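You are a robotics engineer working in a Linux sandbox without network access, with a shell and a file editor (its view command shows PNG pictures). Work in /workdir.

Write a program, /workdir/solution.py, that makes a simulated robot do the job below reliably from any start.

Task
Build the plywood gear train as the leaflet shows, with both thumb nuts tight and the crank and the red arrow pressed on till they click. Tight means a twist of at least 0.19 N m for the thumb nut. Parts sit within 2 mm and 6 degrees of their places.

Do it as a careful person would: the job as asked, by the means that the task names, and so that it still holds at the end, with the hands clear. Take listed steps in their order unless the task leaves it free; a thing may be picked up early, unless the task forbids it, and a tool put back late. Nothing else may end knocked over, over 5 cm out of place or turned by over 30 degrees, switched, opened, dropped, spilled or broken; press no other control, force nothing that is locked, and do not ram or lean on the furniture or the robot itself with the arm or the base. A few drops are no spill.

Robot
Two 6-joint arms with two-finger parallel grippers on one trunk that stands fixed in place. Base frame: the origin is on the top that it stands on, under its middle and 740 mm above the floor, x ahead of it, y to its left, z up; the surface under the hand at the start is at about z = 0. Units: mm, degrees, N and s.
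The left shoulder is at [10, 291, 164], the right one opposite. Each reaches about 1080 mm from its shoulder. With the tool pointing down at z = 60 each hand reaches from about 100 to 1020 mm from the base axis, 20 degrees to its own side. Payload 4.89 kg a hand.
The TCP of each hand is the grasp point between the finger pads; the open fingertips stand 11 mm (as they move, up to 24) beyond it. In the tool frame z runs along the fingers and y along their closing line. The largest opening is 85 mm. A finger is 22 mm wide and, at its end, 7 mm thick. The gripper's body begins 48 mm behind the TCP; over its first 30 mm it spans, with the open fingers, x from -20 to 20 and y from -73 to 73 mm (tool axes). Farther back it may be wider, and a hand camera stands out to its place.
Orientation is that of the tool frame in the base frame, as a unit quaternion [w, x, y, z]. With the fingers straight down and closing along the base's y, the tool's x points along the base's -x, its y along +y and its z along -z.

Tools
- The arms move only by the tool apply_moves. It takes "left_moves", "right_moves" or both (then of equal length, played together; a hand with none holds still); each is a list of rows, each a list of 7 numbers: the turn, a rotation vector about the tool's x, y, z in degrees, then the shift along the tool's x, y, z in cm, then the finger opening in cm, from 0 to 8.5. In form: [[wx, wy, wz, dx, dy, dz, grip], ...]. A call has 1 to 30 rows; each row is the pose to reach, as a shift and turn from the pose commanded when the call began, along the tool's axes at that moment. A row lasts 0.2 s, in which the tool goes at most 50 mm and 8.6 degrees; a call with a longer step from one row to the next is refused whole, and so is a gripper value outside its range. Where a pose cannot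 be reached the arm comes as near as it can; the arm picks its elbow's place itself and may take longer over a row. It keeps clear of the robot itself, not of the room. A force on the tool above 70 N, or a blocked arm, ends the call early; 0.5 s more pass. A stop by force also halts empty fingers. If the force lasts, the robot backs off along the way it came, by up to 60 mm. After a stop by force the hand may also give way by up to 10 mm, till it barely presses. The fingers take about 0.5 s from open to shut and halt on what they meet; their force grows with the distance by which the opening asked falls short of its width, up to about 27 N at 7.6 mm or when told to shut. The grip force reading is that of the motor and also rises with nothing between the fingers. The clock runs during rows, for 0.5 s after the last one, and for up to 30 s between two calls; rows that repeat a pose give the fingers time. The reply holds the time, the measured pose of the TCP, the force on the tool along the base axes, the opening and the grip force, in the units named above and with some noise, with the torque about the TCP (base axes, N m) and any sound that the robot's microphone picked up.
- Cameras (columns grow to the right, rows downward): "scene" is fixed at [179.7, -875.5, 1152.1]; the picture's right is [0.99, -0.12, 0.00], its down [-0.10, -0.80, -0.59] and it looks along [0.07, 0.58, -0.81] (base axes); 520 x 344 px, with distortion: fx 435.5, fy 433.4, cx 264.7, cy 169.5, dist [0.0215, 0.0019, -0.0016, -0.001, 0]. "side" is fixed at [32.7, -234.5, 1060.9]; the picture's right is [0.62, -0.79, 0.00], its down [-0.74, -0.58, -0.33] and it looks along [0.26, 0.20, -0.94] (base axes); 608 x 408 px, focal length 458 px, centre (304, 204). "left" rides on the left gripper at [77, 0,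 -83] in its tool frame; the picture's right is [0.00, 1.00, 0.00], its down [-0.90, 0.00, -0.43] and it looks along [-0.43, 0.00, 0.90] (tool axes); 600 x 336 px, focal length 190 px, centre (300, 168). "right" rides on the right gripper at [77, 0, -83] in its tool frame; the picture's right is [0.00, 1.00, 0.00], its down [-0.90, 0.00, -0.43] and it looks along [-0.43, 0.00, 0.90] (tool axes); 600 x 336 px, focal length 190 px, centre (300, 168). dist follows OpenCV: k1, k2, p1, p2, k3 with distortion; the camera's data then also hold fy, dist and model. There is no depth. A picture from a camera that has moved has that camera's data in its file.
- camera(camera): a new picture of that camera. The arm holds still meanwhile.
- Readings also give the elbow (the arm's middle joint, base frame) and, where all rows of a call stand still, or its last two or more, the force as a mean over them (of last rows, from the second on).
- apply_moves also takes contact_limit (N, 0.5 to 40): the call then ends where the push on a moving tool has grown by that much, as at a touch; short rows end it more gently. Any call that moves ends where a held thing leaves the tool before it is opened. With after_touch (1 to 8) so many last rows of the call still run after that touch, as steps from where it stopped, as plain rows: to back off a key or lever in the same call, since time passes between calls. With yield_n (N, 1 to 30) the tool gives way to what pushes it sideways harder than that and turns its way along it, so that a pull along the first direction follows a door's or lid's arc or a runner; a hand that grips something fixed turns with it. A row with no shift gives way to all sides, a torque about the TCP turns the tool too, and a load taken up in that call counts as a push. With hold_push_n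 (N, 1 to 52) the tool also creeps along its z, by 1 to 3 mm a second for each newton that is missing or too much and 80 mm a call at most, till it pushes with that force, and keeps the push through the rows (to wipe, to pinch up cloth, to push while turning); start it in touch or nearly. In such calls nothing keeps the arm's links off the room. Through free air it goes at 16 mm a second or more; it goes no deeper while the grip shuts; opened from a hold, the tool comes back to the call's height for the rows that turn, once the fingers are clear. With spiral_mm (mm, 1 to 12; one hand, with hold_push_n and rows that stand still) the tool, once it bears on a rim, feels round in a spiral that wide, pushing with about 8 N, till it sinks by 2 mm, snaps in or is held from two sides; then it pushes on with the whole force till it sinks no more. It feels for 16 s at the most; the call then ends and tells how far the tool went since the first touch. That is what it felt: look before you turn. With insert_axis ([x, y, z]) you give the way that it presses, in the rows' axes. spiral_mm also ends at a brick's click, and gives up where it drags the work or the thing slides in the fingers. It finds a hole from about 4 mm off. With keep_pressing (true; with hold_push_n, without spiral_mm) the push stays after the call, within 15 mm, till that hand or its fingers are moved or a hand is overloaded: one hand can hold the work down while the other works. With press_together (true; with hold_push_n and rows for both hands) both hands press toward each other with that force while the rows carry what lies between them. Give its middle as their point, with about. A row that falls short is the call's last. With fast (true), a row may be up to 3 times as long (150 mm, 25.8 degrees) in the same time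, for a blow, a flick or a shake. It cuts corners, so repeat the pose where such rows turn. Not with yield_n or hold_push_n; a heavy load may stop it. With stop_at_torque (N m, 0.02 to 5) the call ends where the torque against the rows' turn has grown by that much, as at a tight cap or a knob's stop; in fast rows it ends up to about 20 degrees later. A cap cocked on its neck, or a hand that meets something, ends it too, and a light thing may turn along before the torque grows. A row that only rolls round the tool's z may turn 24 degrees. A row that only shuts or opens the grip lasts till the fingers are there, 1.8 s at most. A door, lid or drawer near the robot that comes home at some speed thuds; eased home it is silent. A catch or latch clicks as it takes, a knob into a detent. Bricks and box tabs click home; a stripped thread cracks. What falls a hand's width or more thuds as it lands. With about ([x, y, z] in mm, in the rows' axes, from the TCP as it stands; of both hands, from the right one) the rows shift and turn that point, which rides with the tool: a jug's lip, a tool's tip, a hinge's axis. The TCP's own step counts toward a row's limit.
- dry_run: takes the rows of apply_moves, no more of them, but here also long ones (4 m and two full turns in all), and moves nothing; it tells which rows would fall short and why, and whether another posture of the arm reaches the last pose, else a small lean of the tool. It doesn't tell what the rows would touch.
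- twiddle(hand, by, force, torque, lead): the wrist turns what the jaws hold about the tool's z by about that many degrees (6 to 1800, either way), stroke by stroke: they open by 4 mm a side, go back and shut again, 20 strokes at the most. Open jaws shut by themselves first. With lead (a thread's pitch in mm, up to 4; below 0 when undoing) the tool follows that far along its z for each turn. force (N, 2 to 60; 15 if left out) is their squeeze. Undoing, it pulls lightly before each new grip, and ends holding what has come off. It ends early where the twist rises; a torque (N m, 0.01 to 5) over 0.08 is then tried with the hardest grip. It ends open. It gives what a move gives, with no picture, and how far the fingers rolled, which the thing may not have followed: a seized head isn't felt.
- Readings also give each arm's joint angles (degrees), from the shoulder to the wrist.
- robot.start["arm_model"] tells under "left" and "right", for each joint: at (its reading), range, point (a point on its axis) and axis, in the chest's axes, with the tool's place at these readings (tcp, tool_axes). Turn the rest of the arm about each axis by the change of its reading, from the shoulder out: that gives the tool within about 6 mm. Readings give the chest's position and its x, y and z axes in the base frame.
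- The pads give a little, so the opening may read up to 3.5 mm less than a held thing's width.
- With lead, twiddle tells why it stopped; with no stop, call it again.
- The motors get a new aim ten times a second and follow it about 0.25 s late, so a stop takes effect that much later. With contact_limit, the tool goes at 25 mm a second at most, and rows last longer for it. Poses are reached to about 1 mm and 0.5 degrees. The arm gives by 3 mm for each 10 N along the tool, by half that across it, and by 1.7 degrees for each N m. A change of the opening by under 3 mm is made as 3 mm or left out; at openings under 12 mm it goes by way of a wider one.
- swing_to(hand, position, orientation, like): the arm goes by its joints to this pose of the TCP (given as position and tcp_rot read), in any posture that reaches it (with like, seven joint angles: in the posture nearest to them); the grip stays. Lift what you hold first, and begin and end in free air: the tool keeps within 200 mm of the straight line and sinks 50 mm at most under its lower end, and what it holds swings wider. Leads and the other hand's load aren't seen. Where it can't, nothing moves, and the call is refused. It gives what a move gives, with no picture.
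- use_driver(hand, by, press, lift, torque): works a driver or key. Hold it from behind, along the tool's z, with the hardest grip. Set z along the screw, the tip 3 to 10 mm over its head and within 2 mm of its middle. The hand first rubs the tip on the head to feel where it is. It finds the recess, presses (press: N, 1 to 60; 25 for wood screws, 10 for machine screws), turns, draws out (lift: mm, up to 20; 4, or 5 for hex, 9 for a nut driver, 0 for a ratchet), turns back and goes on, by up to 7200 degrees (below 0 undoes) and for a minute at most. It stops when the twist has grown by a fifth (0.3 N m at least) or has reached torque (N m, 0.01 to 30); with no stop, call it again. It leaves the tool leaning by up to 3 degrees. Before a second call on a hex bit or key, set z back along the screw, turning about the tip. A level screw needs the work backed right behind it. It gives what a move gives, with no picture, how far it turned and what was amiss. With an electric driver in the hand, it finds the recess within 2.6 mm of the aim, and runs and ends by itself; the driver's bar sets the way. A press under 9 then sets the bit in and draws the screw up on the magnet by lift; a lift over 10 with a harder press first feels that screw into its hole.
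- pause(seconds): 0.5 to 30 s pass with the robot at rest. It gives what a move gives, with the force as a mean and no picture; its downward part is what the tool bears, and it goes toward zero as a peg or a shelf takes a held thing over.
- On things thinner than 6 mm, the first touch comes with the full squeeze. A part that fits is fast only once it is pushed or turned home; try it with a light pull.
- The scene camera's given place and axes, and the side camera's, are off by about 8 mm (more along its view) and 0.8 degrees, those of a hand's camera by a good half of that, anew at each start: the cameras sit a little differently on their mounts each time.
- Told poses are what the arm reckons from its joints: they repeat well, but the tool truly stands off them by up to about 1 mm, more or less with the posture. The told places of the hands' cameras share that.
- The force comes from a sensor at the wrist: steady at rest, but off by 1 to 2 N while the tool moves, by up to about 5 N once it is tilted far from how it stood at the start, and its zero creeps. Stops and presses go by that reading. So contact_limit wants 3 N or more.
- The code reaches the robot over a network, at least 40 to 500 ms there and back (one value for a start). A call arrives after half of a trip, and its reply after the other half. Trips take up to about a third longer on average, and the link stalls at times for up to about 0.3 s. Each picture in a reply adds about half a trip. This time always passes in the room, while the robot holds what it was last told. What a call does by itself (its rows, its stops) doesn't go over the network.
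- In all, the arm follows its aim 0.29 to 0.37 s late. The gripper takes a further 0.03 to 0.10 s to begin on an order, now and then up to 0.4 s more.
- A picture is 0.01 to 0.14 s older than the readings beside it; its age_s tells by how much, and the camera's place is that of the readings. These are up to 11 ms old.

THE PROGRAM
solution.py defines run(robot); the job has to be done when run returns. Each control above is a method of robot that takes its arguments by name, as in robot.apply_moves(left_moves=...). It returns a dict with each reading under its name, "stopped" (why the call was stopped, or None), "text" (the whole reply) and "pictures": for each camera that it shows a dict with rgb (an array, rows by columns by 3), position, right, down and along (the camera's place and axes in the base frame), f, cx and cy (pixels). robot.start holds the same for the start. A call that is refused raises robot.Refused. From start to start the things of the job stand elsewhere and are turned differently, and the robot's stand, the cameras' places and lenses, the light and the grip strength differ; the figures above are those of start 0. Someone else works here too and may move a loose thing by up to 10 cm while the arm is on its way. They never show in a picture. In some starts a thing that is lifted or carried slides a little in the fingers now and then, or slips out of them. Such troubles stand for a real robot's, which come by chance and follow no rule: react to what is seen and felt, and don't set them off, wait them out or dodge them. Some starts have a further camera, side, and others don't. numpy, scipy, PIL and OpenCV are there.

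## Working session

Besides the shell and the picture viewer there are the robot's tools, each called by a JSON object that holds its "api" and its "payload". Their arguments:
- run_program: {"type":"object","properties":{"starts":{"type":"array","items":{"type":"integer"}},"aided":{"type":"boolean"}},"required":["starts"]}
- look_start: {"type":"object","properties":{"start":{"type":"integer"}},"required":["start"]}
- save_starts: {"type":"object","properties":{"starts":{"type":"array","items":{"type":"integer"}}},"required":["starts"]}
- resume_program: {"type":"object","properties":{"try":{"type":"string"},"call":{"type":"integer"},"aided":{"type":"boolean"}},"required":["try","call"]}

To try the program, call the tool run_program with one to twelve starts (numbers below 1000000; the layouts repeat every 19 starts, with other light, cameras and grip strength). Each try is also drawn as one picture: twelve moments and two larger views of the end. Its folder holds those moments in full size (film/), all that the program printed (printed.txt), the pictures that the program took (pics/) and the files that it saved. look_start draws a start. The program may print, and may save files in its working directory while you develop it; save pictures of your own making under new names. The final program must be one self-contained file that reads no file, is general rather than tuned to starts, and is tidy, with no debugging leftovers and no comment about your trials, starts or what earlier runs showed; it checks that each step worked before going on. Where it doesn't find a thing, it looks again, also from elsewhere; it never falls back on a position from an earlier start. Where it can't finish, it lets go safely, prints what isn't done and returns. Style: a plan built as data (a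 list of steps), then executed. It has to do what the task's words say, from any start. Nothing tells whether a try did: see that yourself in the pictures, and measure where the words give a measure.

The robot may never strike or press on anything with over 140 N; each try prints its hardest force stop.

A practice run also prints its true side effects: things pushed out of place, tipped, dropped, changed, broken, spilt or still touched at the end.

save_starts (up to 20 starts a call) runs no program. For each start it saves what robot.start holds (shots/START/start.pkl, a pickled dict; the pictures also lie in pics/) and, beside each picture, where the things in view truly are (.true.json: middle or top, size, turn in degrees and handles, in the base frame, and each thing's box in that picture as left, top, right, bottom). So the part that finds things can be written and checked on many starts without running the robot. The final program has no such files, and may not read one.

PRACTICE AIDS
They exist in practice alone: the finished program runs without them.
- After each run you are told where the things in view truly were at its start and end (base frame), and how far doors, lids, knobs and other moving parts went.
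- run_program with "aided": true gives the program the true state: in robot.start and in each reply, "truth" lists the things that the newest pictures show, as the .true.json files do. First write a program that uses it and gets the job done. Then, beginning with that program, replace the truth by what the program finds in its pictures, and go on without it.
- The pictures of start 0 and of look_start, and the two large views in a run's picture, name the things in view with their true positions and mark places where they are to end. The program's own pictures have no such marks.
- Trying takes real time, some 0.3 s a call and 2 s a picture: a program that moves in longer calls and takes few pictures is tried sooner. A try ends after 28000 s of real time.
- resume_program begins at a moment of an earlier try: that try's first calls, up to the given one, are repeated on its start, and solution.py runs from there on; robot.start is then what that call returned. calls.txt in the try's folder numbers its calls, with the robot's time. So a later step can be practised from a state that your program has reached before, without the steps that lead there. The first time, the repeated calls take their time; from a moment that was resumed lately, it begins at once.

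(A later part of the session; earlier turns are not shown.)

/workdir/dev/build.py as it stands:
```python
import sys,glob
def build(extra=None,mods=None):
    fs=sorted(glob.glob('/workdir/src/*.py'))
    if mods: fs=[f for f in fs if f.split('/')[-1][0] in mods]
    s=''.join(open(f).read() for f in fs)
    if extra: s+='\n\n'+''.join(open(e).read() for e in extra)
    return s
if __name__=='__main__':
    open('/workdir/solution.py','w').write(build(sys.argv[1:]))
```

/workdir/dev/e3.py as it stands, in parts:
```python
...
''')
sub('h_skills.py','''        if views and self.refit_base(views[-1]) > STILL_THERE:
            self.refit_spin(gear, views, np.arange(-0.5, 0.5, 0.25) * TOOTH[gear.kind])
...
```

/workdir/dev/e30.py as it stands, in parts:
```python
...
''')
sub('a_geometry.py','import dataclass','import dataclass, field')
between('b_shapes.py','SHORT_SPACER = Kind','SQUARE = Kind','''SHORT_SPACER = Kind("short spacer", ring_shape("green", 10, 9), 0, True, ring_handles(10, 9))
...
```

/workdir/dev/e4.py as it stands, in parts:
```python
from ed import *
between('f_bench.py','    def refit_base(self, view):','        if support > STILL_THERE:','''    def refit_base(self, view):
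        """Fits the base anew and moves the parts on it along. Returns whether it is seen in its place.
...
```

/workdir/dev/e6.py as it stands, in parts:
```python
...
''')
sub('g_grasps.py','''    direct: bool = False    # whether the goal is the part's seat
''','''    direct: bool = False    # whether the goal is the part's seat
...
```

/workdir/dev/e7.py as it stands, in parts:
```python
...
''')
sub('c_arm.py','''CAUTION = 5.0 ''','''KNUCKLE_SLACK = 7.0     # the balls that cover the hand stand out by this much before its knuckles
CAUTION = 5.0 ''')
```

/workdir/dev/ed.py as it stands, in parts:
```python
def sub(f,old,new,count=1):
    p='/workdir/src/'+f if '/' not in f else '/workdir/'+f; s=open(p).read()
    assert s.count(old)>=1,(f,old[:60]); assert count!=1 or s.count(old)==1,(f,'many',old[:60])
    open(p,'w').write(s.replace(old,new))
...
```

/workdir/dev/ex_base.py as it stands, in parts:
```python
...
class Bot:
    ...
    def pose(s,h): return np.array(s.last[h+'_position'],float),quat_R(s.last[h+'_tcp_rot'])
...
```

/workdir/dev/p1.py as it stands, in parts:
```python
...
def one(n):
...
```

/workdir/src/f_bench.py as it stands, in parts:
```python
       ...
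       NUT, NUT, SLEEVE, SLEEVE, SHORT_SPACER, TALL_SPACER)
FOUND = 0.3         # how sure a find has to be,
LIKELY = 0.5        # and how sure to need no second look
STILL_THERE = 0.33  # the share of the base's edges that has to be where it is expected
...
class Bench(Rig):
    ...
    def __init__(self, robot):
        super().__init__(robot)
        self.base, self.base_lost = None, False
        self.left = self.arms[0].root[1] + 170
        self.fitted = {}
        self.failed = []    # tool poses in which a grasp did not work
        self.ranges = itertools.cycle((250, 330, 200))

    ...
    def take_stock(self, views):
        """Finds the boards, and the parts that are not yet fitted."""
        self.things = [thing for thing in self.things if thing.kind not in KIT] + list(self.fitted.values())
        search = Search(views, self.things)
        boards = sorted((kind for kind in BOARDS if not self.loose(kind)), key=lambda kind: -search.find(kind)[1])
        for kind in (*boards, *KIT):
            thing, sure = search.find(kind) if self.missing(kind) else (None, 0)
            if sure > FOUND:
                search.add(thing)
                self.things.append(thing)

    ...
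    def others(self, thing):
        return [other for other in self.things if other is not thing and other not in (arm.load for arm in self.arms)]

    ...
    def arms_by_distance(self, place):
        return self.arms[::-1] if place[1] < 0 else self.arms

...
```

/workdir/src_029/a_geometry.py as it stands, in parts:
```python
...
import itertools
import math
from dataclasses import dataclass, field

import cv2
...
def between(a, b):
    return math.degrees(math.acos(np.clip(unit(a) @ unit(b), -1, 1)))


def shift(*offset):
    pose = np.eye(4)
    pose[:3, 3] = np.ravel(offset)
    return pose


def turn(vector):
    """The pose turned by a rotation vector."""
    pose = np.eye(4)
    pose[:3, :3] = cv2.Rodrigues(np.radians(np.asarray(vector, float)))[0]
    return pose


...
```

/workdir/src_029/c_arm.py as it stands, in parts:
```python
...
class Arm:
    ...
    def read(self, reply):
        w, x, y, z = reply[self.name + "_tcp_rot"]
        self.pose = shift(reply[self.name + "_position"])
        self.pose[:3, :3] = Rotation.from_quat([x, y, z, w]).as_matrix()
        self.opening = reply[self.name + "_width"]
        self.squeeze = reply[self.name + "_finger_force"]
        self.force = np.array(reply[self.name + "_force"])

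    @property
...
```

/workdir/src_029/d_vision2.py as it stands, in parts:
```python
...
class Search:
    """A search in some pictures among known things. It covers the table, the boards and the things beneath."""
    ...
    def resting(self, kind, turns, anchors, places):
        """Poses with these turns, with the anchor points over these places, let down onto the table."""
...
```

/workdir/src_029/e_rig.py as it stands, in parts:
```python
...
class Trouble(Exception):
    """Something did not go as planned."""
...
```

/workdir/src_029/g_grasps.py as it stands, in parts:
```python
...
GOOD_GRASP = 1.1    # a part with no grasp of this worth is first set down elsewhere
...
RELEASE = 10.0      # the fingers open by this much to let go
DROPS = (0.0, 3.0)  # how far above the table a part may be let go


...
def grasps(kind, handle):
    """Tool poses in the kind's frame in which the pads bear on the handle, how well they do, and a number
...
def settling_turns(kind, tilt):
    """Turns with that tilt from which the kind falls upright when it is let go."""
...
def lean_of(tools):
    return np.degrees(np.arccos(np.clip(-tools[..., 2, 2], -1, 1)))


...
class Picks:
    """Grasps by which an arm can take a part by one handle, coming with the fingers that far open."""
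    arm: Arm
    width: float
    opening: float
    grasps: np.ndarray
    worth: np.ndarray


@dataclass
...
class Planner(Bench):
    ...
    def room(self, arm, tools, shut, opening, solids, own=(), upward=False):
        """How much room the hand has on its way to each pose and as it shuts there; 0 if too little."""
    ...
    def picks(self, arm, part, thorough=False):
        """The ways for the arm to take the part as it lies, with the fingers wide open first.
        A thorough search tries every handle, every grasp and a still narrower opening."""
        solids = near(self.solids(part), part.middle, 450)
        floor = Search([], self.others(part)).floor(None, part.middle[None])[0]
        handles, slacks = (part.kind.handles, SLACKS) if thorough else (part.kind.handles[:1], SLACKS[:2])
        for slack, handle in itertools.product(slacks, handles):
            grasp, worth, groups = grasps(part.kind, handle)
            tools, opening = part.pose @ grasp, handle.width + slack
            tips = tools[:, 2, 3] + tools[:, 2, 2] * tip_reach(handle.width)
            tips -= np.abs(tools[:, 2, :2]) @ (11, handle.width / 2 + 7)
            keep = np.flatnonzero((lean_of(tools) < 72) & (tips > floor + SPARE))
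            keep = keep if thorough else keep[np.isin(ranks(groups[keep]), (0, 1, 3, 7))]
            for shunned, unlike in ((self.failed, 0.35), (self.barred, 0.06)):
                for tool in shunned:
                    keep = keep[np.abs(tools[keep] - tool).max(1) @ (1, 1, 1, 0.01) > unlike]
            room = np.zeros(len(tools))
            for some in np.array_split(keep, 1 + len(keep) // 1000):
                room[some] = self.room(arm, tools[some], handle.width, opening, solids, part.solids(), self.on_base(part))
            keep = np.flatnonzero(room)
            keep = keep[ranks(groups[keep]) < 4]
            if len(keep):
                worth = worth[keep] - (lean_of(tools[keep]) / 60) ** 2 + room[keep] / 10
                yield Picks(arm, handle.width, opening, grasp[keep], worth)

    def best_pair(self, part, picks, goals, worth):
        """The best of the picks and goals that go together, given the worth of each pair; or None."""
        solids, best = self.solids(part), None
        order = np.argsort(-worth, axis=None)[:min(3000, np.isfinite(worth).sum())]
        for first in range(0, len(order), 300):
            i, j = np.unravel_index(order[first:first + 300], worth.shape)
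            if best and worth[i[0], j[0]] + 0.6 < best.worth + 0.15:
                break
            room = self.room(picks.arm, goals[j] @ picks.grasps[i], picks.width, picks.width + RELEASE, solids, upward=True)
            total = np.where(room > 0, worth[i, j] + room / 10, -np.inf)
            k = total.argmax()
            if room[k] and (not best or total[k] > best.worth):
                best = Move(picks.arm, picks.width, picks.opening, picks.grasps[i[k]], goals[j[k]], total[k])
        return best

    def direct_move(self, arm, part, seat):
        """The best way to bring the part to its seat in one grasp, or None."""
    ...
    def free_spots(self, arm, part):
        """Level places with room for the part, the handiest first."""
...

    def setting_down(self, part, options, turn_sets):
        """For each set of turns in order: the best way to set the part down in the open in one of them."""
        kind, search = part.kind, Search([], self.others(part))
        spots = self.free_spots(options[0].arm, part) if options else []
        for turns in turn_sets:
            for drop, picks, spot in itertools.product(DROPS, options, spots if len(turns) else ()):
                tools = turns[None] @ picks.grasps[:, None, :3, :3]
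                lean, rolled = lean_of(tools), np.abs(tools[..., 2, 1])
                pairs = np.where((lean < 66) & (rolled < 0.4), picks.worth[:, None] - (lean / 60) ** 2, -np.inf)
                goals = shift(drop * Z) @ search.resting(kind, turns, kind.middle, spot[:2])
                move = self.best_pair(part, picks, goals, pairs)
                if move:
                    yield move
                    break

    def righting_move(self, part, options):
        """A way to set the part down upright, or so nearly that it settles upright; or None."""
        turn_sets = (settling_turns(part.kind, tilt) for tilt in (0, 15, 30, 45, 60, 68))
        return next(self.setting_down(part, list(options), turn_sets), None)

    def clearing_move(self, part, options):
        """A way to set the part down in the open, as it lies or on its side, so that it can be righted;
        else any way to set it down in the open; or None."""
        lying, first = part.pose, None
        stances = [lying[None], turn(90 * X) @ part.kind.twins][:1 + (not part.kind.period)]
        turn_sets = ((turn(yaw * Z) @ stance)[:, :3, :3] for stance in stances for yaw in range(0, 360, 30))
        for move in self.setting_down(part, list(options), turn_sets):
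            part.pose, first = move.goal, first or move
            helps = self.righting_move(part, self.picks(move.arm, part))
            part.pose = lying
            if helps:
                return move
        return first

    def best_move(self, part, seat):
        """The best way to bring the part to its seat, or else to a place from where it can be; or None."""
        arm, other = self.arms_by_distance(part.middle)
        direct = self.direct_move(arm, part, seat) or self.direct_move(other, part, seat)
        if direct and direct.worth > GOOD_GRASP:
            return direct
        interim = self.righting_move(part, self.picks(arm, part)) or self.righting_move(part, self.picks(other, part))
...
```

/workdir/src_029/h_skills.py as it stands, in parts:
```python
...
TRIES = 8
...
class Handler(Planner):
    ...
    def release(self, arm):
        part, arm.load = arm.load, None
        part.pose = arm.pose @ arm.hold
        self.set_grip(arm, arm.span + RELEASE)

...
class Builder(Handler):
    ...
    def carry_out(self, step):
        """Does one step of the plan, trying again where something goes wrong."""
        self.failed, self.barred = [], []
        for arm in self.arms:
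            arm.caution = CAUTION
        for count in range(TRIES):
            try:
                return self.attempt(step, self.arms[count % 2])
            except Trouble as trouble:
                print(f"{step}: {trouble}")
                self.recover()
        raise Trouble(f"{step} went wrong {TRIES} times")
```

```bash
cd /workdir && cat src/d_vision2.py dev/spy.py
```

```text
# ----------------------------------------------------------------------------
# Searching: colour tells where to look, and many poses are tried there.
# ----------------------------------------------------------------------------

TABLE = (90, 560, -700, 760)        # where things are looked for: x and y from and to
PLAIN = 0.62                        # how sure a find is that needs no rival
BOARDS = (BRIDGE_BOARD, GEAR_BOARD)


def rotations(vectors):
    return Rotation.from_rotvec(vectors, degrees=True).as_matrix()


class Search:
    """A search in some pictures among known things. It covers the table, the boards and the things beneath."""

    def __init__(self, views, known, beneath=()):
        self.views = views
        self.beneath = beneath
        self.solids, self.floors = [], []
        self.open = {view: view.open_pixels([]) for view in views}
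        self.random = np.random.default_rng(0)
        for thing in known:
            self.add(thing)

    def add(self, thing):
        """What a known thing covers in the pictures is left out from now on, unless it is searched on."""
        solids, searched = thing.solids(), thing.kind in BOARDS or thing in self.beneath
        floors = solids[:1] if thing.kind in (BASE, *BOARDS) else solids if searched else []
        self.floors += [(thing.kind, solid) for solid in floors]
        if thing.kind not in BOARDS:
            self.solids += solids
            for view, solid in itertools.product(self.views, solids[len(floors) if searched else 0:]):
                corners = apply(inverse(view.camera) @ solid.pose, solid.corners(1.0))
                if corners[:, 2].max() > 30:
                    corners[:, 2] = np.maximum(corners[:, 2], 30)
                    cv2.fillConvexPoly(self.open[view], cv2.convexHull(view.pixels(corners).round().astype("i4")), 0)

    def floor(self, kind, points):
        """The height at which the kind would rest at the points."""
        heights = np.zeros(points.shape[:-1])
        for owner, solid in self.floors:
            local = np.abs((points[..., :2] - solid.pose[:2, 3]) @ solid.pose[:2, :2])
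            beyond = np.linalg.norm(local, axis=-1) - solid.half[0] if solid.round else (local - solid.half[:2]).max(-1)
            top = CRADLE_TOP if (kind, owner) == (BRIDGE, BRIDGE_BOARD) else solid.pose[2, 3] + solid.half[2]
            heights = np.maximum(heights, top * (beyond < -2.5))
        return heights

    def resting(self, kind, turns, anchors, places):
        """Poses with these turns, with the anchor points over these places, let down onto the table."""
        poses = np.tile(np.eye(4), (len(turns), 1, 1))
        poses[:, :3, :3] = turns
        poses[:, :2, 3] = places - (turns @ anchors[..., None])[:, :2, 0]
        if not kind.yaws:
            hull = kind.hull @ turns.transpose(0, 2, 1) + poses[:, None, :3, 3]
            poses[:, 2, 3] = (self.floor(kind, hull) - hull[..., 2]).max(1)
        return poses

    def seeds(self, kind, patch, area):
        """Places in the area that look like the patch, the likeliest first."""
        colour, size = patch.colour, patch.size
        step = max(2.5, size / 12)
        grid = np.dstack(np.meshgrid(np.arange(*area[:2], step), np.arange(*area[2:], step), 0.0))
        grid[..., 2] = self.floor(kind, grid) + patch.height
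        total, weight = 0, 0.02
        for view in self.views:
            pixels = view.project(grid)
            seen = sample(self.open[view], pixels) * (250 / np.linalg.norm(grid - view.camera[:3, 3], axis=2)) ** 3
            total, weight = total + seen * sample(view.paint(colour), pixels), weight + seen
        middle, around = (cv2.GaussianBlur(total / weight, (0, 0), k * size / step) for k in (0.4, 1.2))
        response = middle - around
        peaks = (response > 0.07) & (response >= cv2.dilate(response, np.ones((1 + int(2 * size / step),) * 2)))
        peaks &= response > 0.25 * response.max()
        return grid[peaks][np.argsort(-response[peaks])][:10]

    def best_views(self, kind, place, count):
        """The views that show most of the kind at that place."""
        ring = place + np.column_stack([circle(0.7 * kind.radius, corners=12), np.zeros(12)])
        worth = {view: sample(self.open[view], view.project(ring)[None]).mean() ** 2
                 / (norm(view.camera[:3, 3] - place) + kind.radius) for view in self.views}
        ranked = sorted(self.views, key=worth.get, reverse=True)[:count]
        return [view for view in ranked if worth[view] > 0.4 * worth[ranked[0]]]

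    def scores(self, kind, poses, views):
        """How much of the right colours and edges each pose covers."""
        shape, total = kind.shape, np.zeros(len(poses))
        for view in views:
            local = inverse(view.camera) @ poses
            turns, origins = local[:, :3, :3].transpose(0, 2, 1), local[:, None, :3, 3]
            eyes = -(origins @ local[:, :3, :3])[:, 0]
            for colour, spots in shape.spots.items():
                pixels = view.pixels(spots[:, :3] @ turns + origins)
                worth = (sample(view.paint(colour), pixels) - 0.4) * sample(self.open[view], pixels)
                area = np.maximum(cosines(eyes, spots[:, :3], spots[:, 3:6]), 0) * spots[:, 6]
                total += 2 * (worth * area).sum(1) / spots[:, 6].sum() / len(shape.spots)
            points, along, lengths = shape.outline(eyes, 1 + len(shape.edges) // 130 * 2)
            points = points @ turns + origins
            pixels = view.pixels(points)
            along = (view.pixels(points + along @ turns) - pixels) * points[..., 2:] / view.f
            sector = np.round(np.arctan2(along[..., 1], along[..., 0]) * 8 / np.pi).astype(int) % 8
            column, row = np.moveaxis(np.clip(pixels + 0.5, 0, view.size - 1).astype(int), 2, 0)
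            worth = (view.edge_maps()[sector, row, column] - 0.3) * sample(self.open[view], pixels)
            total += 2 * (worth * lengths * np.linalg.norm(along, axis=2)).sum(1) / shape.edges[:, 12].sum()
        return total / len(views)

    def climb(self, kind, patch, turns, seed, views, tilting, keep=10, brood=20):
        """Starts from each turn at the seed and improves the best poses by trial. Returns them, the best first."""
        anchor, size = patch.points.mean(0), patch.size
        anchors = anchor + (self.random.choice(patch.points, len(turns)) - anchor) * self.random.random((len(turns), 1))
        poses = self.resting(kind, turns, anchors, seed[:2])
        poses = poses[np.argsort(-self.scores(kind, poses, views))[:keep]]
        for scale in (1, 0.8, 0.6, 0.4, 0.3, 0.2, 0.12, 0.07):
            young = np.repeat(poses, brood, 0)
            steps = self.random.normal(0, scale, (len(young), 5)) * (np.arange(len(young)) % brood > 0)[:, None]
            turns = rotations(steps[:, 2:] * (tilting, tilting, 1) * min(13, 700 / kind.radius)) @ young[:, :3, :3]
            places = (young[:, :3, :3] @ anchor + young[:, :3, 3])[:, :2] + steps[:, :2] * (2 + 0.2 * size)
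            young = self.resting(kind, turns, anchor, places)
            scores = self.scores(kind, young, views).reshape(-1, brood)
            poses = young[scores.argmax(1) + brood * np.arange(len(scores))]
        return poses[np.argsort(-scores.max(1))]

    def sureness(self, kind, pose, views, support):
        """How sure a fitted pose is. Enough of the kind has to be in sight and to have the right colours."""
        facing, seen, agreeing = 1e-6, 1e-6, 0
        for view, (colour, spots) in itertools.product(views, kind.shape.spots.items()):
            eye = apply(inverse(pose), view.camera[:3, 3])
            area = np.maximum(cosines(eye[None], spots[:, :3], spots[:, 3:6]), 0) * spots[:, 6]
            pixels = view.project(apply(pose, spots[:, :3]))[None]
            in_sight = area * sample(self.open[view], pixels)
            facing, seen = facing + area.sum(), seen + in_sight.sum()
            agreeing += (in_sight * sample(view.paint(colour), pixels)).sum()
        likeness = ramp(seen / facing, 0.1, 0.5) * ramp(agreeing / seen, 0.15, 0.45)
        return likeness * (support + 0.3 * self.scores(kind, pose[None], views)[0]) - 0.03 * (off_level(pose) > 4)

    def polish(self, kind, pose, views):
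        """Fits a pose to the edges, level if it is nearly so. Returns it and how sure it is."""
        widths = (8, 5, 3, 2, 1.5, 1, 1) if kind.radius > 100 else (2.5, 2, 1.5, 1, 1)
        if off_level(pose) > 4:
            pose, support = fit(kind, pose, views, self.solids, LYING, widths)
        if off_level(pose) <= 4:
            level = turn(aligning(pose[:3, 2], Z * np.sign(pose[2, 2]))) @ pose
            pose = self.resting(kind, level[None, :3, :3], kind.middle, apply(pose, kind.middle)[:2])[0]
            pose, support = fit(kind, pose, views, self.solids, FLAT, widths)
        return pose, self.sureness(kind, pose, views, support)

    def spun(self, kind, pose, views):
        """The pose turned about its axis to where it fits best."""
        if kind is LEAFLET or not kind.period:
            return pose
        spins = pose @ np.array([turn(angle * Z) for angle in np.arange(0, kind.period, 2.0)])
        return spins[self.scores(kind, spins, views).argmax()]

    def examine(self, kind, patch, seed):
        """The pose that fits best at the seed, and how sure it is."""
        large = kind.radius > 100
        views = self.best_views(kind, seed, 4 if large else 3)
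        if not views:
            return None, 0.0
        upright = rotations(np.outer(np.linspace(*kind.yaws or (0, 360), 900 if large else 180), Z))
        starts = [(upright, False)]
        if not kind.yaws:
            starts.append((Rotation.random(700, self.random).as_matrix(), True))
            if not kind.reversible:
                starts.append((upright @ rotations([180, 0, 0]), False))
        found = []
        for turns, tilting in starts:
            poses = self.climb(kind, patch, turns, seed, views, tilting, keep=12 if tilting else 6)
            found += [self.polish(kind, self.spun(kind, pose, views), views) for pose in poses[:3 if tilting or large else 1]]
        return max(found, key=lambda result: result[1])

    def find(self, kind, area=TABLE):
        """The likeliest thing of the kind in the area, or None, and how sure that is."""
        best, surest = None, 0.0
        for patch, seed in ((patch, seed) for patch in kind.patches for seed in self.seeds(kind, patch, area)):
            pose, sure = self.examine(kind, patch, seed)
            if sure > surest and not (kind.yaws and self.floor(kind, pose[None, :3, 3]).any()):
                best, surest = Thing(kind, pose), sure
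            if sure > PLAIN and kind.radius < 100:
                break
        return best, surest

    def hanging(self, kind, seat, top):
        """The pose that fits best on the pin through the seat, upright or cocked, and how sure it is."""
        found, count = [], 2500
        for tilt in (0.5, min(8, 250 / kind.radius)):
            spins = np.outer(self.random.uniform(0, 360 * (kind.radius < 100), count), Z)
            poses = np.tile(seat, (count, 1, 1))
            poses[:, :3, :3] = rotations(self.random.normal(0, tilt, (count, 3))) @ rotations(spins) @ seat[:3, :3]
            poses[:, 2, 3] = self.random.uniform(seat[2, 3], top, count)
            for start in poses[np.argsort(-self.scores(kind, poses, self.views))[:8]]:
                pose, support = fit(kind, start, self.views, self.solids, (1, 1, 4, tilt, tilt, 8))
                found.append((pose, self.sureness(kind, pose, self.views, support)))
        return max(found, key=lambda result: result[1])
# ---- development harness: logs calls, views and beliefs; can resume at a step
import sys,pickle,time,traceback,base64,zlib
np.set_printoptions(precision=2,suppress=True,linewidth=200)
RESUME=None; LIMIT=3200; AFTER=None
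#RESUME#
class Spy:
    def __init__(s,robot):
        s.robot=robot; s.start=robot.start; s.Refused=robot.Refused; s.n=0; s.truth=[]; s.views=[]; s.states={}; s.clock=0; s.last=robot.start
    def __getattr__(s,name):
        def f(**k):
            s.n+=1
            if s.clock>LIMIT: raise RuntimeError('too long')
            try: r=getattr(s.robot,name)(**k)
            except s.Refused as e: print('  #%d %s REFUSED %s'%(s.n,name,e)); raise
            if r.get('truth') is not None and name=='camera': s.truth=r['truth']
            if 'clock' in r and name!='camera': s.clock=r['clock']
            h='left' if 'left_moves' in k or k.get('hand')=='left' else 'right'
            o={a:b for a,b in k.items() if not a.endswith('_moves')}
            extra=' | '.join(l for l in r.get('text','').split('\n') if l and not l.split(':')[0].replace('left_','').replace('right_','') in('clock','position','tcp_rot','force','wrist_torque','width','finger_force','joint angles','elbow','chest position','chest axes','truth','mean force','head pan, tilt') and 'joints allow' not in l)
            if name not in('camera','pause'):
                if h+'_position' in r: print('  #%d %.0fs %s %s%s %s p%s %s w%.1f %s'%(s.n,s.clock,name.replace('apply_moves',''),h[0],len(k.get(h+'_moves',[])),' '.join('%s=%s'%(a[:7],np.round(b,2) if not isinstance(b,str) else b) for a,b in o.items()),np.array(r[h+'_position']),'F%s T%s'%(np.array(r[h+'_force']),np.array(r[h+'_wrist_torque'])) if extra else '',r[h+'_width'],extra[:520]))
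                else: print('  #%d %s %s'%(s.n,name,extra[:200]))
            elif 'sound' in extra: print('  #%d %s'%(s.n,extra[:200]))
            return r
        return f
ALLKINDS={k.name:k for k in(BASE,LEAFLET,GEAR_BOARD,BRIDGE_BOARD,*KIT)}
NAMES={'base':'gear train base','gear board':'gear parts board','bridge board':'bridge parts board','leaflet':'gear train leaflet'}
def vs_truth(spy,kind,pose):
    T=[t for t in spy.truth if t['name']==NAMES.get(kind.name,kind.name)]
    c=apply(pose,kind.middle); txt='%s c%s yaw %.1f tilt %.1f'%(kind.name,c,yaw_of(pose),tilt_of(pose))
    if T:
        t=min(T,key=lambda t:norm(c-t['centre'])); txt+=' ~err%s yaw %.0f tilt %.0f'%(np.round(c-t['centre'],1),t['yaw'],t['tilt'])
    return txt
def state_of(b):
    return dict(things=[(t.kind.name,t.pose.copy()) for t in b.things],fitted={PLAN.index(s):b.things.index(t) for s,t in b.fitted.items() if t in b.things},left=b.left,
        arms=[dict(mount=a.mount.copy(),cast=a.cast,home=a.home.copy(),pose=a.pose.copy(),opening=a.opening,grip=a.grip,hold=a.hold.copy(),origin=a.origin,span=a.span,load=b.things.index(a.load) if a.load in b.things else None) for a in b.arms])
def restore(b,st):
    b.things=[Thing(ALLKINDS[n],np.array(p)) for n,p in st['things']]; b.base=b.things[0] if b.things else None; b.left=st['left']; b.walls=room_walls(b.left,b.things[1])
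    b.fitted={PLAN[i]:b.things[j] for i,j in st['fitted'].items()}
    for a,d in zip(b.arms,st['arms']):
        a.mount,a.cast,a.home,a.grip,a.hold=d['mount'],d['cast'],d['home'],d['grip'],d['hold']; a.origin=d.get('origin'); a.span=d.get('span',0); a.load=None if d['load'] is None else b.things[d['load']]
def wrap_method(cls,name,before=None,after=None):
    old=getattr(cls,name)
    def new(self,*a,**k):
        ctx=before(self,*a,**k) if before else None
        if ctx=='skip': return
        try: r=old(self,*a,**k)
        except Trouble as e:
            if name in('attempt','survey'): print('TROUBLE #%d %s'%(self.robot.n,e))
            raise
        if after: after(self,r,ctx,*a,**k)
        return r
    setattr(cls,name,new)
def hook():
    def pic(b,v,_,arm):
        v.n=b.robot.n; b.robot.views.append(dict(n=v.n,cam=arm.name,tool=v.tool,state=state_of(b),truth=b.robot.truth,tag=[f.name for f in traceback.extract_stack() if f.name not in('new','pic','picture','<module>','run')][-4:],f=v.f,centre=v.centre))
    wrap_method(Bench,'picture',after=pic)
    def pre_survey(b):
        if RESUME: restore(b,RESUME['state']); return 'skip'
    def surveyed(b,r,_):
        print('wall',b.left,[(a.name,(inverse(CAMERA_MOUNT)@a.mount)[:3,3],turn_of(inverse(CAMERA_MOUNT)@a.mount)) for a in b.arms])
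        b.robot.truth=[t for v in b.robot.views for t in v['truth']]
        for t in b.things: print(' found',vs_truth(b.robot,t.kind,t.pose))
    wrap_method(Bench,'survey',pre_survey,surveyed)
    def pre_step(b,step):
        i=PLAN.index(step)
        if RESUME and i<RESUME['step']: return 'skip'
        if STOP is not None and i>=STOP: return 'skip'
        print('=== step',i,step,'call',b.robot.n,'clock',b.robot.clock); b.robot.states.setdefault(i,dict(step=i,call=b.robot.n,state=state_of(b))); sys.stdout.flush()
    def post_step(b,r,_,step):
        t=b.fitted[step]; l=inverse(b.base.pose)@t.pose
        print(' done',r,'local',apply(l,t.kind.middle)-t.kind.middle-(step.x,0,step.z),'spin %.1f'%wrap(yaw_of(l),t.kind.period or 1),vs_truth(b.robot,t.kind,t.pose))
    wrap_method(Builder,'carry_out',pre_step,lambda b,r,c,step:(post_step(b,r,c,step),globals().get('after_step',lambda *a:0)(b,step))); wrap_method(Builder,'attempt')
    wrap_method(Bench,'walk_round',after=lambda b,r,_,arm,t,*a:len(r)!=1 and print(' round',len(r),vs_truth(b.robot,t.kind,t.pose)))
    wrap_method(Bench,'spot',after=lambda b,r,_,t,*a:print(' spot',b.robot.n,'%.2f'%r,vs_truth(b.robot,t.kind,t.pose)))
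    wrap_method(Planner,'choose_move',after=lambda b,r,_,t,*a:print(' move',r.arm.name,'direct' if r.direct else 'interim','lean %.0f/%.0f worth %.2f width %.0f open %.0f daring %d'%(lean_of(t.pose@r.grasp),lean_of(r.goal@r.grasp),r.worth,r.width,r.opening,b.daring),'goal',r.goal[:3,3],'tilt %.0f'%tilt_of(r.goal)))
    def seen(b,r,old,view):
        arm=view.arm; c=arm.load.kind.middle; print(' load',b.robot.n,'sup',np.round(r,2),'d',np.round(apply(arm.hold,c)-apply(old,c),1),np.round(turn_of(arm.hold@inverse(old)),1),vs_truth(b.robot,arm.load.kind,arm.load.pose))
    wrap_method(Handler,'see_load',lambda b,v:[v.arm.hold.copy()],lambda b,r,o,v:seen(b,r,o[0],v))
    wrap_method(Bench,'refit_base',lambda b,*a:[b.base.pose.copy()],lambda b,r,o,*a:print(' base sup',SUP.pop('refit_base',''),'d',(b.base.pose-o[0])[:2,3],'%.2f'%wrap(yaw_of(b.base.pose)-yaw_of(o[0])),vs_truth(b.robot,BASE,b.base.pose).split('~')[-1]))
    wrap_method(Rig,'feel',after=lambda b,r,_,arm,goal,*a,**k:print('   felt',r,'miss',np.round((arm.pose-goal)[:3,3],1),'h %.1f'%b.height(arm.load.kind,arm.pose@arm.hold) if arm.load else ''))
    wrap_method(Builder,'find_on_pin',after=lambda b,r,_,step,t,v:print(' onpin',b.robot.n,r if r is None else '%.1f'%r,vs_truth(b.robot,t.kind,t.pose)))
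    wrap_method(Builder,'read_shaft',after=lambda b,r,_,t:print(' shaft',b.robot.n,vs_truth(b.robot,t.kind,t.pose)))
    wrap_method(Bench,'take_stock',after=lambda b,r,_,v:b.fitted and print(' stock',[(t.kind.name,t.middle.round().tolist()) for t in b.things if t not in b.fitted.values()]))
    global fit
    old_fit=fit
    def fit(*a,**k):
        r=old_fit(*a,**k); who=sys._getframe(1); name=who.f_code.co_name
        if name=='<genexpr>': name=who.f_back.f_code.co_name
        if name in('refit_base','seize','walk_round','find_on_pin','read_square'): SUP.setdefault(name,[]).append(round(r[1],2))
        return r
    def sups(name): return lambda *a:print('   sups',name,SUP.pop(name,''),SUP.pop('read_square',''))
    wrap_method(Bench,'walk_round',after=lambda b,r,*a:len(r)>1 and sups('walk_round')()); wrap_method(Builder,'find_on_pin',after=sups('find_on_pin')); wrap_method(Handler,'seize',after=sups('seize')); wrap_method(Builder,'point',after=lambda b,r,_,step:print(' point',b.robot.n,r,vs_truth(b.robot,step.kind,b.fitted[step].pose),'base yaw %.1f'%yaw_of(b.base.pose)))
    wrap_method(Builder,'read_shaft',after=sups(''))
    wrap_method(Search,'hanging',after=lambda s,r,*a:print(' hanging %.2f'%r[1],r[0][:3,3],'yaw %.0f tilt %.1f'%(yaw_of(r[0]),tilt_of(r[0]))))
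SUP={}
STOP=None
#STOP#
_run=run
def run(robot):
    out=sys.stdout; sys.stdout=open('log.txt','w'); spy=Spy(robot); hook(); t0=time.process_time()
    if RESUME: spy.n=RESUME['call']
    import signal
    def late(*a): raise RuntimeError('too much processor time')
    try: signal.signal(signal.SIGVTALRM,late); signal.setitimer(signal.ITIMER_VIRTUAL,1200)
    except Exception as e: print('no timer',e)
    try: _run(spy)
    except Exception as e: traceback.print_exc(file=sys.stdout); print('EXC',repr(e),file=out)
    finally:
        print('END clock',spy.clock,'cpu %.0f'%(time.process_time()-t0),'MB',__import__('resource').getrusage(0).ru_maxrss//1000); sys.stdout.flush()
        pickle.dump(dict(views=spy.views,states=spy.states),open('spy.pkl','wb'))
        lines=[l.strip() for l in open('log.txt')]
        print([l[4:12] for l in lines if l.startswith('=== step')][-1:],[l[8:70] for l in lines if l.startswith('TROUBLE')][:9],[l[:60] for l in lines if l.startswith(('END','Stopped','The gear'))],file=out)
```

```bash
cd /workdir && export OMP_NUM_THREADS=1 OPENBLAS_NUM_THREADS=1 && cp -r src src_031 && python dev/build.py && cat dev/rv.py | head -40 && cat > dev/p2.py <<'E'
exec(open('/workdir/dev/p1.py').read().split("if __name__")[0])
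LOG=[]
for name in('clearing_move','freeing_move'):
    def w(name=name,old=getattr(Planner,name)):
        def f(self,part,*a,**k):
            t=time.time(); r=old(self,part,*a,**k); LOG.append('%s(%s d%d %s %.0fs)'%(name[:5],part.kind.name[:8],self.daring,bool(r),time.time()-t)); return r
        return f
    setattr(Planner,name,w())
def two(n):
    LOG.clear(); t=one(n); return t+' '+' '.join(LOG)
if __name__=='__main__':
    with mp.Pool(2) as P:
        for t in P.imap(two,[int(a) for a in sys.argv[1:]] or range(19)): print(t,flush=True)
E
time python dev/p2.py > /tmp/p2_before.txt; cat /tmp/p2_before.txt
```

```text
# reload the views of a run
exec(open('/workdir/dev/data.py').read())
ALLKINDS={k.name:k for k in(BASE,LEAFLET,GEAR_BOARD,BRIDGE_BOARD,*KIT)}
class Stub:
    class Refused(Exception): pass
    def __init__(s,n): s.start=pickle.load(open(f'/workdir/shots/{n%19}/start.pkl','rb'))
class Run:
    def __init__(s,name):
        s.name=name; s.dir='/workdir/runs/'+name; s.d=pickle.load(open(s.dir+'/spy.pkl','rb')); s.meta={m['n']:m for m in s.d['views']}; s.stub=Stub(int(name.split('start')[1]))
        s.files=sorted(f for f in glob.glob(s.dir+'/pics/*.png') if ('left' in f or 'right' in f) and not os.path.basename(f).startswith('000'))
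        s.files.sort(key=lambda f:int(os.path.basename(f).split('_')[0])); s.files=dict(zip(s.meta,s.files[-len(s.meta):]))
    def bench(s,n):
        st=s.meta[n]['state']; b=Builder(s.stub)
        b.things=[Thing(ALLKINDS[k],np.array(p)) for k,p in st['things']]; b.base=b.things[0] if b.things else None; b.left=st['left']; b.walls=room_walls(b.left,b.things[1]) if b.things else []
        b.fitted={PLAN[i]:b.things[j] for i,j in st['fitted'].items()}
        for a,d in zip(b.arms,st['arms']):
            a.mount,a.cast,a.home,a.grip,a.hold,a.pose,a.opening=d['mount'],d['cast'],d['home'],d['grip'],d['hold'],d['pose'],d['opening']; a.aim=a.pose; a.load=None if d['load'] is None else b.things[d['load']]
        return b
    def view(s,n,b=None):
        m=s.meta[n]; c=s.bench(n); arm=c.arms[m['cam']=='right']; cam=m['tool']@CAMERA_MOUNT
        p=dict(rgb=cv2.imread(s.files[n])[...,::-1].copy(),right=cam[:3,0],down=cam[:3,1],along=cam[:3,2],position=cam[:3,3],f=m['f'],cx=m['centre'][0]+.5,cy=m['centre'][1]+.5)
        v=View(p,arm,c.other(arm)); v.n=n; v.truth=m['truth']; v.tag=m['tag']; v.b=c
        if b: v.arm=b.arms[m['cam']=='right']
        return v
    def near(s,v,kind,place):
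        return min((t for t in v.b.things if t.kind is kind),key=lambda t:norm(t.middle[:2]-place[:2]))
def zoom(v,centre,items=(),k=6,size=240,stretch=False):
    u=v.project(np.array(centre,float)[None])[0]; M=np.array([[k,0,size/2-k*u[0]],[0,k,size/2-k*u[1]]],float)
    im=cv2.warpAffine(v.rgb[...,::-1].copy(),M,(size,size),flags=cv2.INTER_CUBIC)
    if stretch: im=cv2.normalize(im,None,0,255,cv2.NORM_MINMAX)
    for kind,p in items:
        pts,_,off,tr=v.compare(kind,p,[],1)
        if len(pts):
            for q,w in zip(v.project(pts),tr): cv2.circle(im,tuple(np.round(M@[*q,1]).astype(int).tolist()),1,(255,0,255) if w>.2 else (255,255,0),-1)
    return im
0: output g l l20/20 w1.60; thumb nu r l20/20 w1.42; thumb nu via(r l60/30 w0.26 t90) via(r l30/46 w1.16 t15) r l0/0 w1.98; arrow via(r l60/60 w-0.65 t60) r l0/0 w1.47; 25s clear(thumb nu d0 True 11s)
1: short sp l l20/20 w1.17; double g l l36/30 w1.16; output g l l22/0 w2.10; arrow via(r l20/20 w1.33 t0) r l0/0 w1.47; 10s 
2: short spacer MISSING; drive pi l l20/20 w2.06; arrow r l30/30 w0.31 narrow; 2s 
3: output g l l21/10 w1.82; thumb nu r l20/20 w1.42; 2s 
4: arrow r l10/10 w1.26; 2s 
5: drive pi via(l l21/65 w0.90 t15) l l0/0 w2.33; pillar s l l0/0 w2.29; arrow r l10/10 w1.11; 4s 
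6: drive pi via(l l26/66 w0.42 narrow t15) l l0/0 w2.33; output g l l21/0 w2.14; thumb nu via(r l20/20 w1.15 t0) r l0/0 w1.98; thumb nu r l20/20 w1.42; 3s 
7: short sp l l30/30 w0.81; drive pi l l20/20 w1.59; output g via(l l46/30 w1.19 t0) l l0/0 w2.31; pillar s r l20/20 w2.02; thumb nu r l20/20 w1.42; crank via(r l20/20 w1.33 t0) r l0/0 w1.44; arrow via(r l40/40 w0.17 t0) r l0/0 w1.47; 2s 
8: short sp l l30/30 w0.81; double g l l20/20 w1.48; thumb nu via(r l20/10 w2.07 t30) r l0/0 w1.98; arrow r l10/10 w1.26; 7s 
9: output g l l32/20 w1.68; thumb nu r l20/20 w1.42; thumb nu via(r l50/40 w0.07 t90) via(r l40/35 w1.35 t15) r l0/0 w1.98; 14s clear(thumb nu d0 True 10s)
10: short sp l l30/30 w0.81; double g l l20/20 w1.71; 3s 
11: tall spa l l20/20 w1.48; double g l l19/0 w2.14; output g l l19/10 w2.07; arrow via(r l20/20 w1.33 t0) r l0/0 w1.47; 2s 
12: double g l l27/20 w1.62; thumb nu via(r l31/61 w0.12 t30) r l0/0 w1.98; crank r l10/10 w1.24; 3s 
13: thumb nu via(r l60/30 w0.26 t90) via(r l40/36 w1.20 t15) r l0/0 w1.98; 12s clear(thumb nu d0 True 7s)
14: output g l l30/30 w1.72; thumb nu via(r l60/30 w0.26 t90) via(r l40/36 w1.20 t15) r l0/0 w1.98; arrow r l20/20 w1.67; 17s clear(thumb nu d0 True 11s)
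15: drive pi via(l l51/50 w0.51 t0) l l0/0 w2.33; double g l l20/20 w1.48; thumb nu via(r l21/40 w0.73 t0) r l0/0 w1.98; arrow r l10/10 w1.15; 4s clear(thumb nu d0 False 0s) clear(thumb nu d3 False 0s) clear(thumb nu d6 False 0s) clear(thumb nu d9 False 0s) clear(thumb nu d12 False 0s) freei(thumb nu d0 True 0s)
16: tall spa via(l l10/10 w1.92 t0) l l0/0 w1.98; double g via(l l30/30 w1.37 t0) l l0/0 w2.24; 4s 
17: short spacer MISSING; double g l l23/10 w1.61; thumb nu via(r l50/40 w-0.08 t90) via(r l20/65 w0.54 t45) r l0/0 w1.98; arrow via(r l30/30 w0.92 t0) r l0/0 w1.47; 13s clear(thumb nu d0 True 9s)
18: thumb nu r l20/20 w1.42; thumb nu r l30/30 w1.13; 2s 
real	1m11.095s
user	2m8.792s
sys	0m1.669s
```

```bash
cd /workdir/dev && cat > e40.py <<'E'
from ed import *
sub('g_grasps.py','''DROPS = (0.0, 3.0)  # how far above the table a part may be let go
''','''DROPS = (0, 3, 9)   # how far above the table a part may be let go
''')
sub('g_grasps.py','''    grasps: np.ndarray
    worth: np.ndarray
''','''    grasps: np.ndarray
    worth: np.ndarray
    drops: tuple
''')
sub('g_grasps.py','''        A thorough search tries every handle, every grasp and a still narrower opening."""''',
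'''        A thorough search tries every handle, every grasp, a still narrower opening and a higher release."""''')
sub('g_grasps.py','''yield Picks(arm, handle.width, opening, grasp[keep], worth)''','''yield Picks(arm, handle.width, opening, grasp[keep], worth, DROPS if thorough else DROPS[:2])''')
between('g_grasps.py','    def setting_down(',None,'''    def setting_down(self, part, options, turn_sets):
        """For each set of turns in order: the best way to set the part down in the open in one of them."""
        kind, search = part.kind, Search([], self.others(part))
        spots = self.free_spots(options[0].arm, part) if options else []
        for turns in turn_sets:
            for drop, picks, spot in itertools.product(DROPS, options, spots if len(turns) else ()):
                tools = turns[None] @ picks.grasps[:, None, :3, :3]
                lean, rolled = lean_of(tools), np.abs(tools[..., 2, 1])
                allowed = (lean < 66) & (rolled < 0.4) & (drop in picks.drops)
                goals = shift(drop * Z) @ search.resting(kind, turns, kind.middle, spot[:2])
                worth = np.where(allowed, picks.worth[:, None] - (lean / 60) ** 2, -np.inf)
                move = self.best_pair(part, picks, goals, worth)
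                if move:
                    yield move
                    break

    def righting_move(self, arm, part, thorough=False):
        """A way to set the part down upright, or so nearly that it settles upright; or None."""
        turn_sets = (settling_turns(part.kind, tilt) for tilt in (0, 15, 30, 45, 60, 68))
        return next(self.setting_down(part, self.options(arm, part, thorough), turn_sets), None)

    def clearing_moves(self, arm, part, thorough=False):
        """Ways to set the part down in the open, as it lies or on its side."""
        stances = [part.pose[None], turn(90 * X) @ part.kind.twins][:1 + (not part.kind.period)]
        turn_sets = [(turn(yaw * Z) @ stance)[:, :3, :3] for stance in stances for yaw in range(0, 360, 30)]
        return self.setting_down(part, self.options(arm, part, thorough), turn_sets)

    def preparing_move(self, arm, part, thorough=False):
        """A way to set the part down so that it can then be righted, or None."""
        lying = part.pose
        for move in self.clearing_moves(arm, part, thorough):
            part.pose = move.goal
            helps = self.righting_move(arm, part, thorough)
            part.pose = lying
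            if helps:
                return move
        return None

    def best_move(self, part, seat):
        """The best way to bring the part to its seat, or else to a place from where it can be; or None."""
        arm, other = self.arms_by_distance(part.middle)
        direct = self.direct_move(arm, part, seat) or self.direct_move(other, part, seat)
        if direct and direct.worth > GOOD_GRASP:
            return direct
        interim = self.righting_move(arm, part) or self.righting_move(other, part)
        if direct and not (interim and interim.worth > direct.worth):
            return direct
        return interim or self.preparing_move(arm, part)

    def moves(self, part, seat):
        """Moves, or None, from ever wider searches: with the hand closer to its own arm, by any handle,
        and at last to any place in the open."""
        for self.daring in (0, 3, 6, 9, 12):
            yield self.best_move(part, seat)
        arms = self.arms_by_distance(part.middle)
        for search, self.daring, arm in itertools.product((self.righting_move, self.preparing_move), (0, 9), arms):
            yield search(arm, part, True)
        for arm in arms:
            moves = list(self.clearing_moves(arm, part, True))
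            yield random.choice(moves or [None])

    def choose_move(self, part, seat):
        for move in filter(None, self.moves(part, seat)):
            return move
        raise Trouble(f"neither hand can take the {part.kind.name} where it lies")
''')
sub('g_grasps.py','''    def best_pair(''','''    def options(self, arm, part, thorough):
        """The picks; those of a thorough search are sorted by their worth and their room."""
        options = list(self.picks(arm, part, thorough))
        if thorough:
            options.sort(key=lambda picks: picks.width - picks.opening - 20 * picks.worth.max())
        return options

    def best_pair(''')
sub('a_geometry.py','import math\n','import math\nimport random\n')
E
python e40.py && cd .. && python dev/build.py && export OMP_NUM_THREADS=1 OPENBLAS_NUM_THREADS=1 && head -20 dev/data.py && time timeout 560 python dev/w1.py 4 12
```

```text
import pickle,glob,sys,os,time
sys.path.insert(0,'/workdir/dev')
from build import build
exec(build())
from truths import truth
KINDS={k.name:k for k in(BASE,SHORT_SPACER,TALL_SPACER,SLEEVE,NUT,PINION,OUTPUT_GEAR,DOUBLE_GEAR,BRIDGE,CRANK,ARROW)}
KINDS.update({'gear train base':BASE,'gear parts board':GEAR_BOARD,'bridge parts board':BRIDGE_BOARD,'gear train leaflet':LEAFLET})
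RUNS={int(r.split('start')[1]):r for r in sorted(glob.glob('/workdir/runs/00[78]_start*')) if os.path.exists(r+'/shots.pkl') and os.path.getsize(r+'/shots.pkl')>3e6}
def load(s):
    st=pickle.load(open(f'/workdir/shots/{s%19}/start.pkl','rb')); A={n:Arm(n,st) for n in('left','right')}
    V=[]
    for p in pickle.load(open(RUNS[s]+'/shots.pkl','rb')):
        a=A[p['cam']]; o=A['left' if p['cam']=='right' else 'right']; a.pose=p['tool']; o.pose=p['other']; v=View(p,a,o); v.tag=p['tag']; V.append(v)
    T=truth(s%19)
    for t in pickle.load(open(RUNS[s]+'/parts.pkl','rb')).values():
        if not any(t['name']==u['name'] and norm(np.array(t['centre'])-u['centre'])<4 for u in T): T.append(t)
    return A,V,T
def true_pose(t):
    k=KINDS[t['name']]
    if k is LEAFLET: return flat(*t['centre'][:2],0,t['yaw'])@shift(0,-96.5,0)
crank 90 4; crank 90 14; crank 90 2; crank 90 12; crank 164 6; 
ok   101 crank t90 at [ 239. -190.    9.]: (w12 l8/60 t30 h0>0) 2s
ok   96 crank t90 at [ 307. -185.   25.]: (w12 l8/60 t30 h0>0) 3s
ok   111 crank t90 at [ 271. -203.   25.]: (w12 l8/60 t30 h0>0) 1s
ok   99 crank t90 at [ 289. -188.   25.]: (w12 l8/60 t30 h0>0) 1s
ok   101 crank t90 at [ 223. -190.    9.]: (w12 l2/2 t90 h0>90) (w12 l8/60 t30 h0>0) 6s
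ok   96 crank t90 at [ 294. -286.   25.]: (w12 l8/60 t30 h0>0) 1s
ok   111 crank t90 at [ 330. -172.   25.]: (w12 l8/60 t30 h0>0) 1s
ok   99 crank t90 at [273. -49.  25.]: (w12 l8/60 t30 h0>0) 2s
ok   101 crank t90 at [ 244. -299.   39.]: (w22 l48/55 t15 h0>0) 1s
ok   96 crank t90 at [ 265. -342.   39.]: 1s
ok   111 crank t90 at [282. -79.  23.]: (w22 l30/45 t15 h-0>0) 1s
ok   99 crank t90 at [338. -78.  39.]: (w22 l40/35 t15 h0>0) 1s
ok   101 crank t90 at [ 295. -373.   25.]: (w12 l51/40 t0 h3>0) 1s
ok   96 crank t90 at [208.  77.   9.]: (w12 l8/60 t30 h0>0) 2s
ok   111 crank t90 at [237. -43.   9.]: (w12 l7/61 t30 h0>0) 2s
FAIL 99 crank t90 at [348.  -1.   9.]: STUCK 2s
ok   101 crank t164 at [ 267. -311.   23.]: (w22 l6/6 t164 h0>164) (w12 l64/57 t45 h0>0) 119s
ok   96 crank t164 at [ 293. -231.   23.]: (w22 l4/4 t164 h0>164) (w12 l64/55 t45 h0>0) 105s
ok   111 crank t164 at [254. -28.   7.]: (w22 l4/4 t164 h0>164) (w12 l64/55 t45 h0>0) 102s
ok   99 crank t164 at [316. -69.  23.]: (w22 l4/4 t164 h0>164) (w12 l54/65 t45 h9>0) 88s
real	3m43.054s
user	7m16.837s
sys	0m3.174s
```

```bash
cd /workdir/dev && cat > e41.py <<'E'
from ed import *
sub('f_bench.py','''FOUND = 0.3         # how sure a find has to be,
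''','''FOUND = 0.3         # how sure a find has to be at the first try,
''')
sub('f_bench.py','''        self.ranges = itertools''','''        self.enough = FOUND     # how sure a find has to be now
        self.ranges = itertools''')
s=open('/workdir/src/f_bench.py').read()
head,tail=s.split('self.ranges = itertools',1)
tail=tail.replace('''        if sure > FOUND:
            self.move_base''','''        if sure > @@:
            self.move_base''').replace('FOUND','self.enough').replace('@@','FOUND')
open('/workdir/src/f_bench.py','w').write(head+'self.ranges = itertools'+tail)
sub('h_skills.py','''        for count in range(TRIES):
            try:''','''        for count in range(TRIES):
            self.enough = FOUND * 0.9 ** max(0, count - 1)
            try:''')
sub('c_arm.py','''        self.squeeze = reply[self.name + "_finger_force"]
        self.force = np.array(reply[self.name + "_force"])
''','')
E
grep -n "squeeze\|\.force" ../src/*.py; python e41.py; cd ..; grep -n "enough\|FOUND" src/*.py; python dev/build.py; awk 'length>120{print FILENAME":"FNR": "$0}' src/*.py
```

```text
../src/c_arm.py:97:        self.squeeze = reply[self.name + "_finger_force"]
../src/c_arm.py:98:        self.force = np.array(reply[self.name + "_force"])
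src/f_bench.py:9:FOUND = 0.3         # how sure a find has to be at the first try,
src/f_bench.py:43:        self.enough = FOUND     # how sure a find has to be now
src/f_bench.py:132:            if sure > self.enough:
src/f_bench.py:170:        if surest > self.enough:
src/f_bench.py:200:            if sure > self.enough and distance == CLOSE and norm(thing.middle - before) < 30:
src/f_bench.py:205:            if sure < self.enough and not swings:
src/f_bench.py:207:            distance, swing = (CLOSE, 0) if sure > self.enough else (300, swings.pop())
src/f_bench.py:220:        if not plain and self.spot(thing, views, 40) < 0.8 * self.enough:
src/f_bench.py:240:            if self.missing(kind) and self.spot(stray, views, 180) > self.enough:
src/f_bench.py:267:        if sure > FOUND:
src/h_skills.py:398:            self.enough = FOUND * 0.9 ** max(0, count - 1)
src/b_shapes.py:347:         self.twins = np.array([turn(spin * Z) @ flip for flip in flips for spin in np.arange(0, 360, self.period or 15)])
src/d_vision2.py:170:             found += [self.polish(kind, self.spun(kind, pose, views), views) for pose in poses[:3 if tilting or large else 1]]
src/e_rig.py:62:         return MAST + feet + self.walls + [solid for thing in self.things if thing not in but for solid in thing.solids()]
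src/f_bench.py:30:     supports = [fit(SQUARE, pose @ up, views, solids, (0.5, 0.5, 0.3, 0.01, 0.01, 0.01), (1.5, 1, 0.7))[1] for pose in spins]
src/f_bench.py:108:         views = [self.look_at(arm, self.base.pose[:3, 3] + PLATE_TOP * Z, distance, side * arm.side - arm.facing, slack=30)
src/g_grasps.py:136:                 room[some] = self.room(arm, tools[some], handle.width, opening, solids, part.solids(), self.on_base(part))
src/g_grasps.py:158:             room = self.room(picks.arm, goals[j] @ picks.grasps[i], picks.width, picks.width + RELEASE, solids, upward=True)
src/g_grasps.py:180:         grid = np.dstack(np.meshgrid(np.arange(200.0, 480, 15), arm.side * np.arange(60.0, 520, 15), 0.0)).reshape(-1, 3)
```

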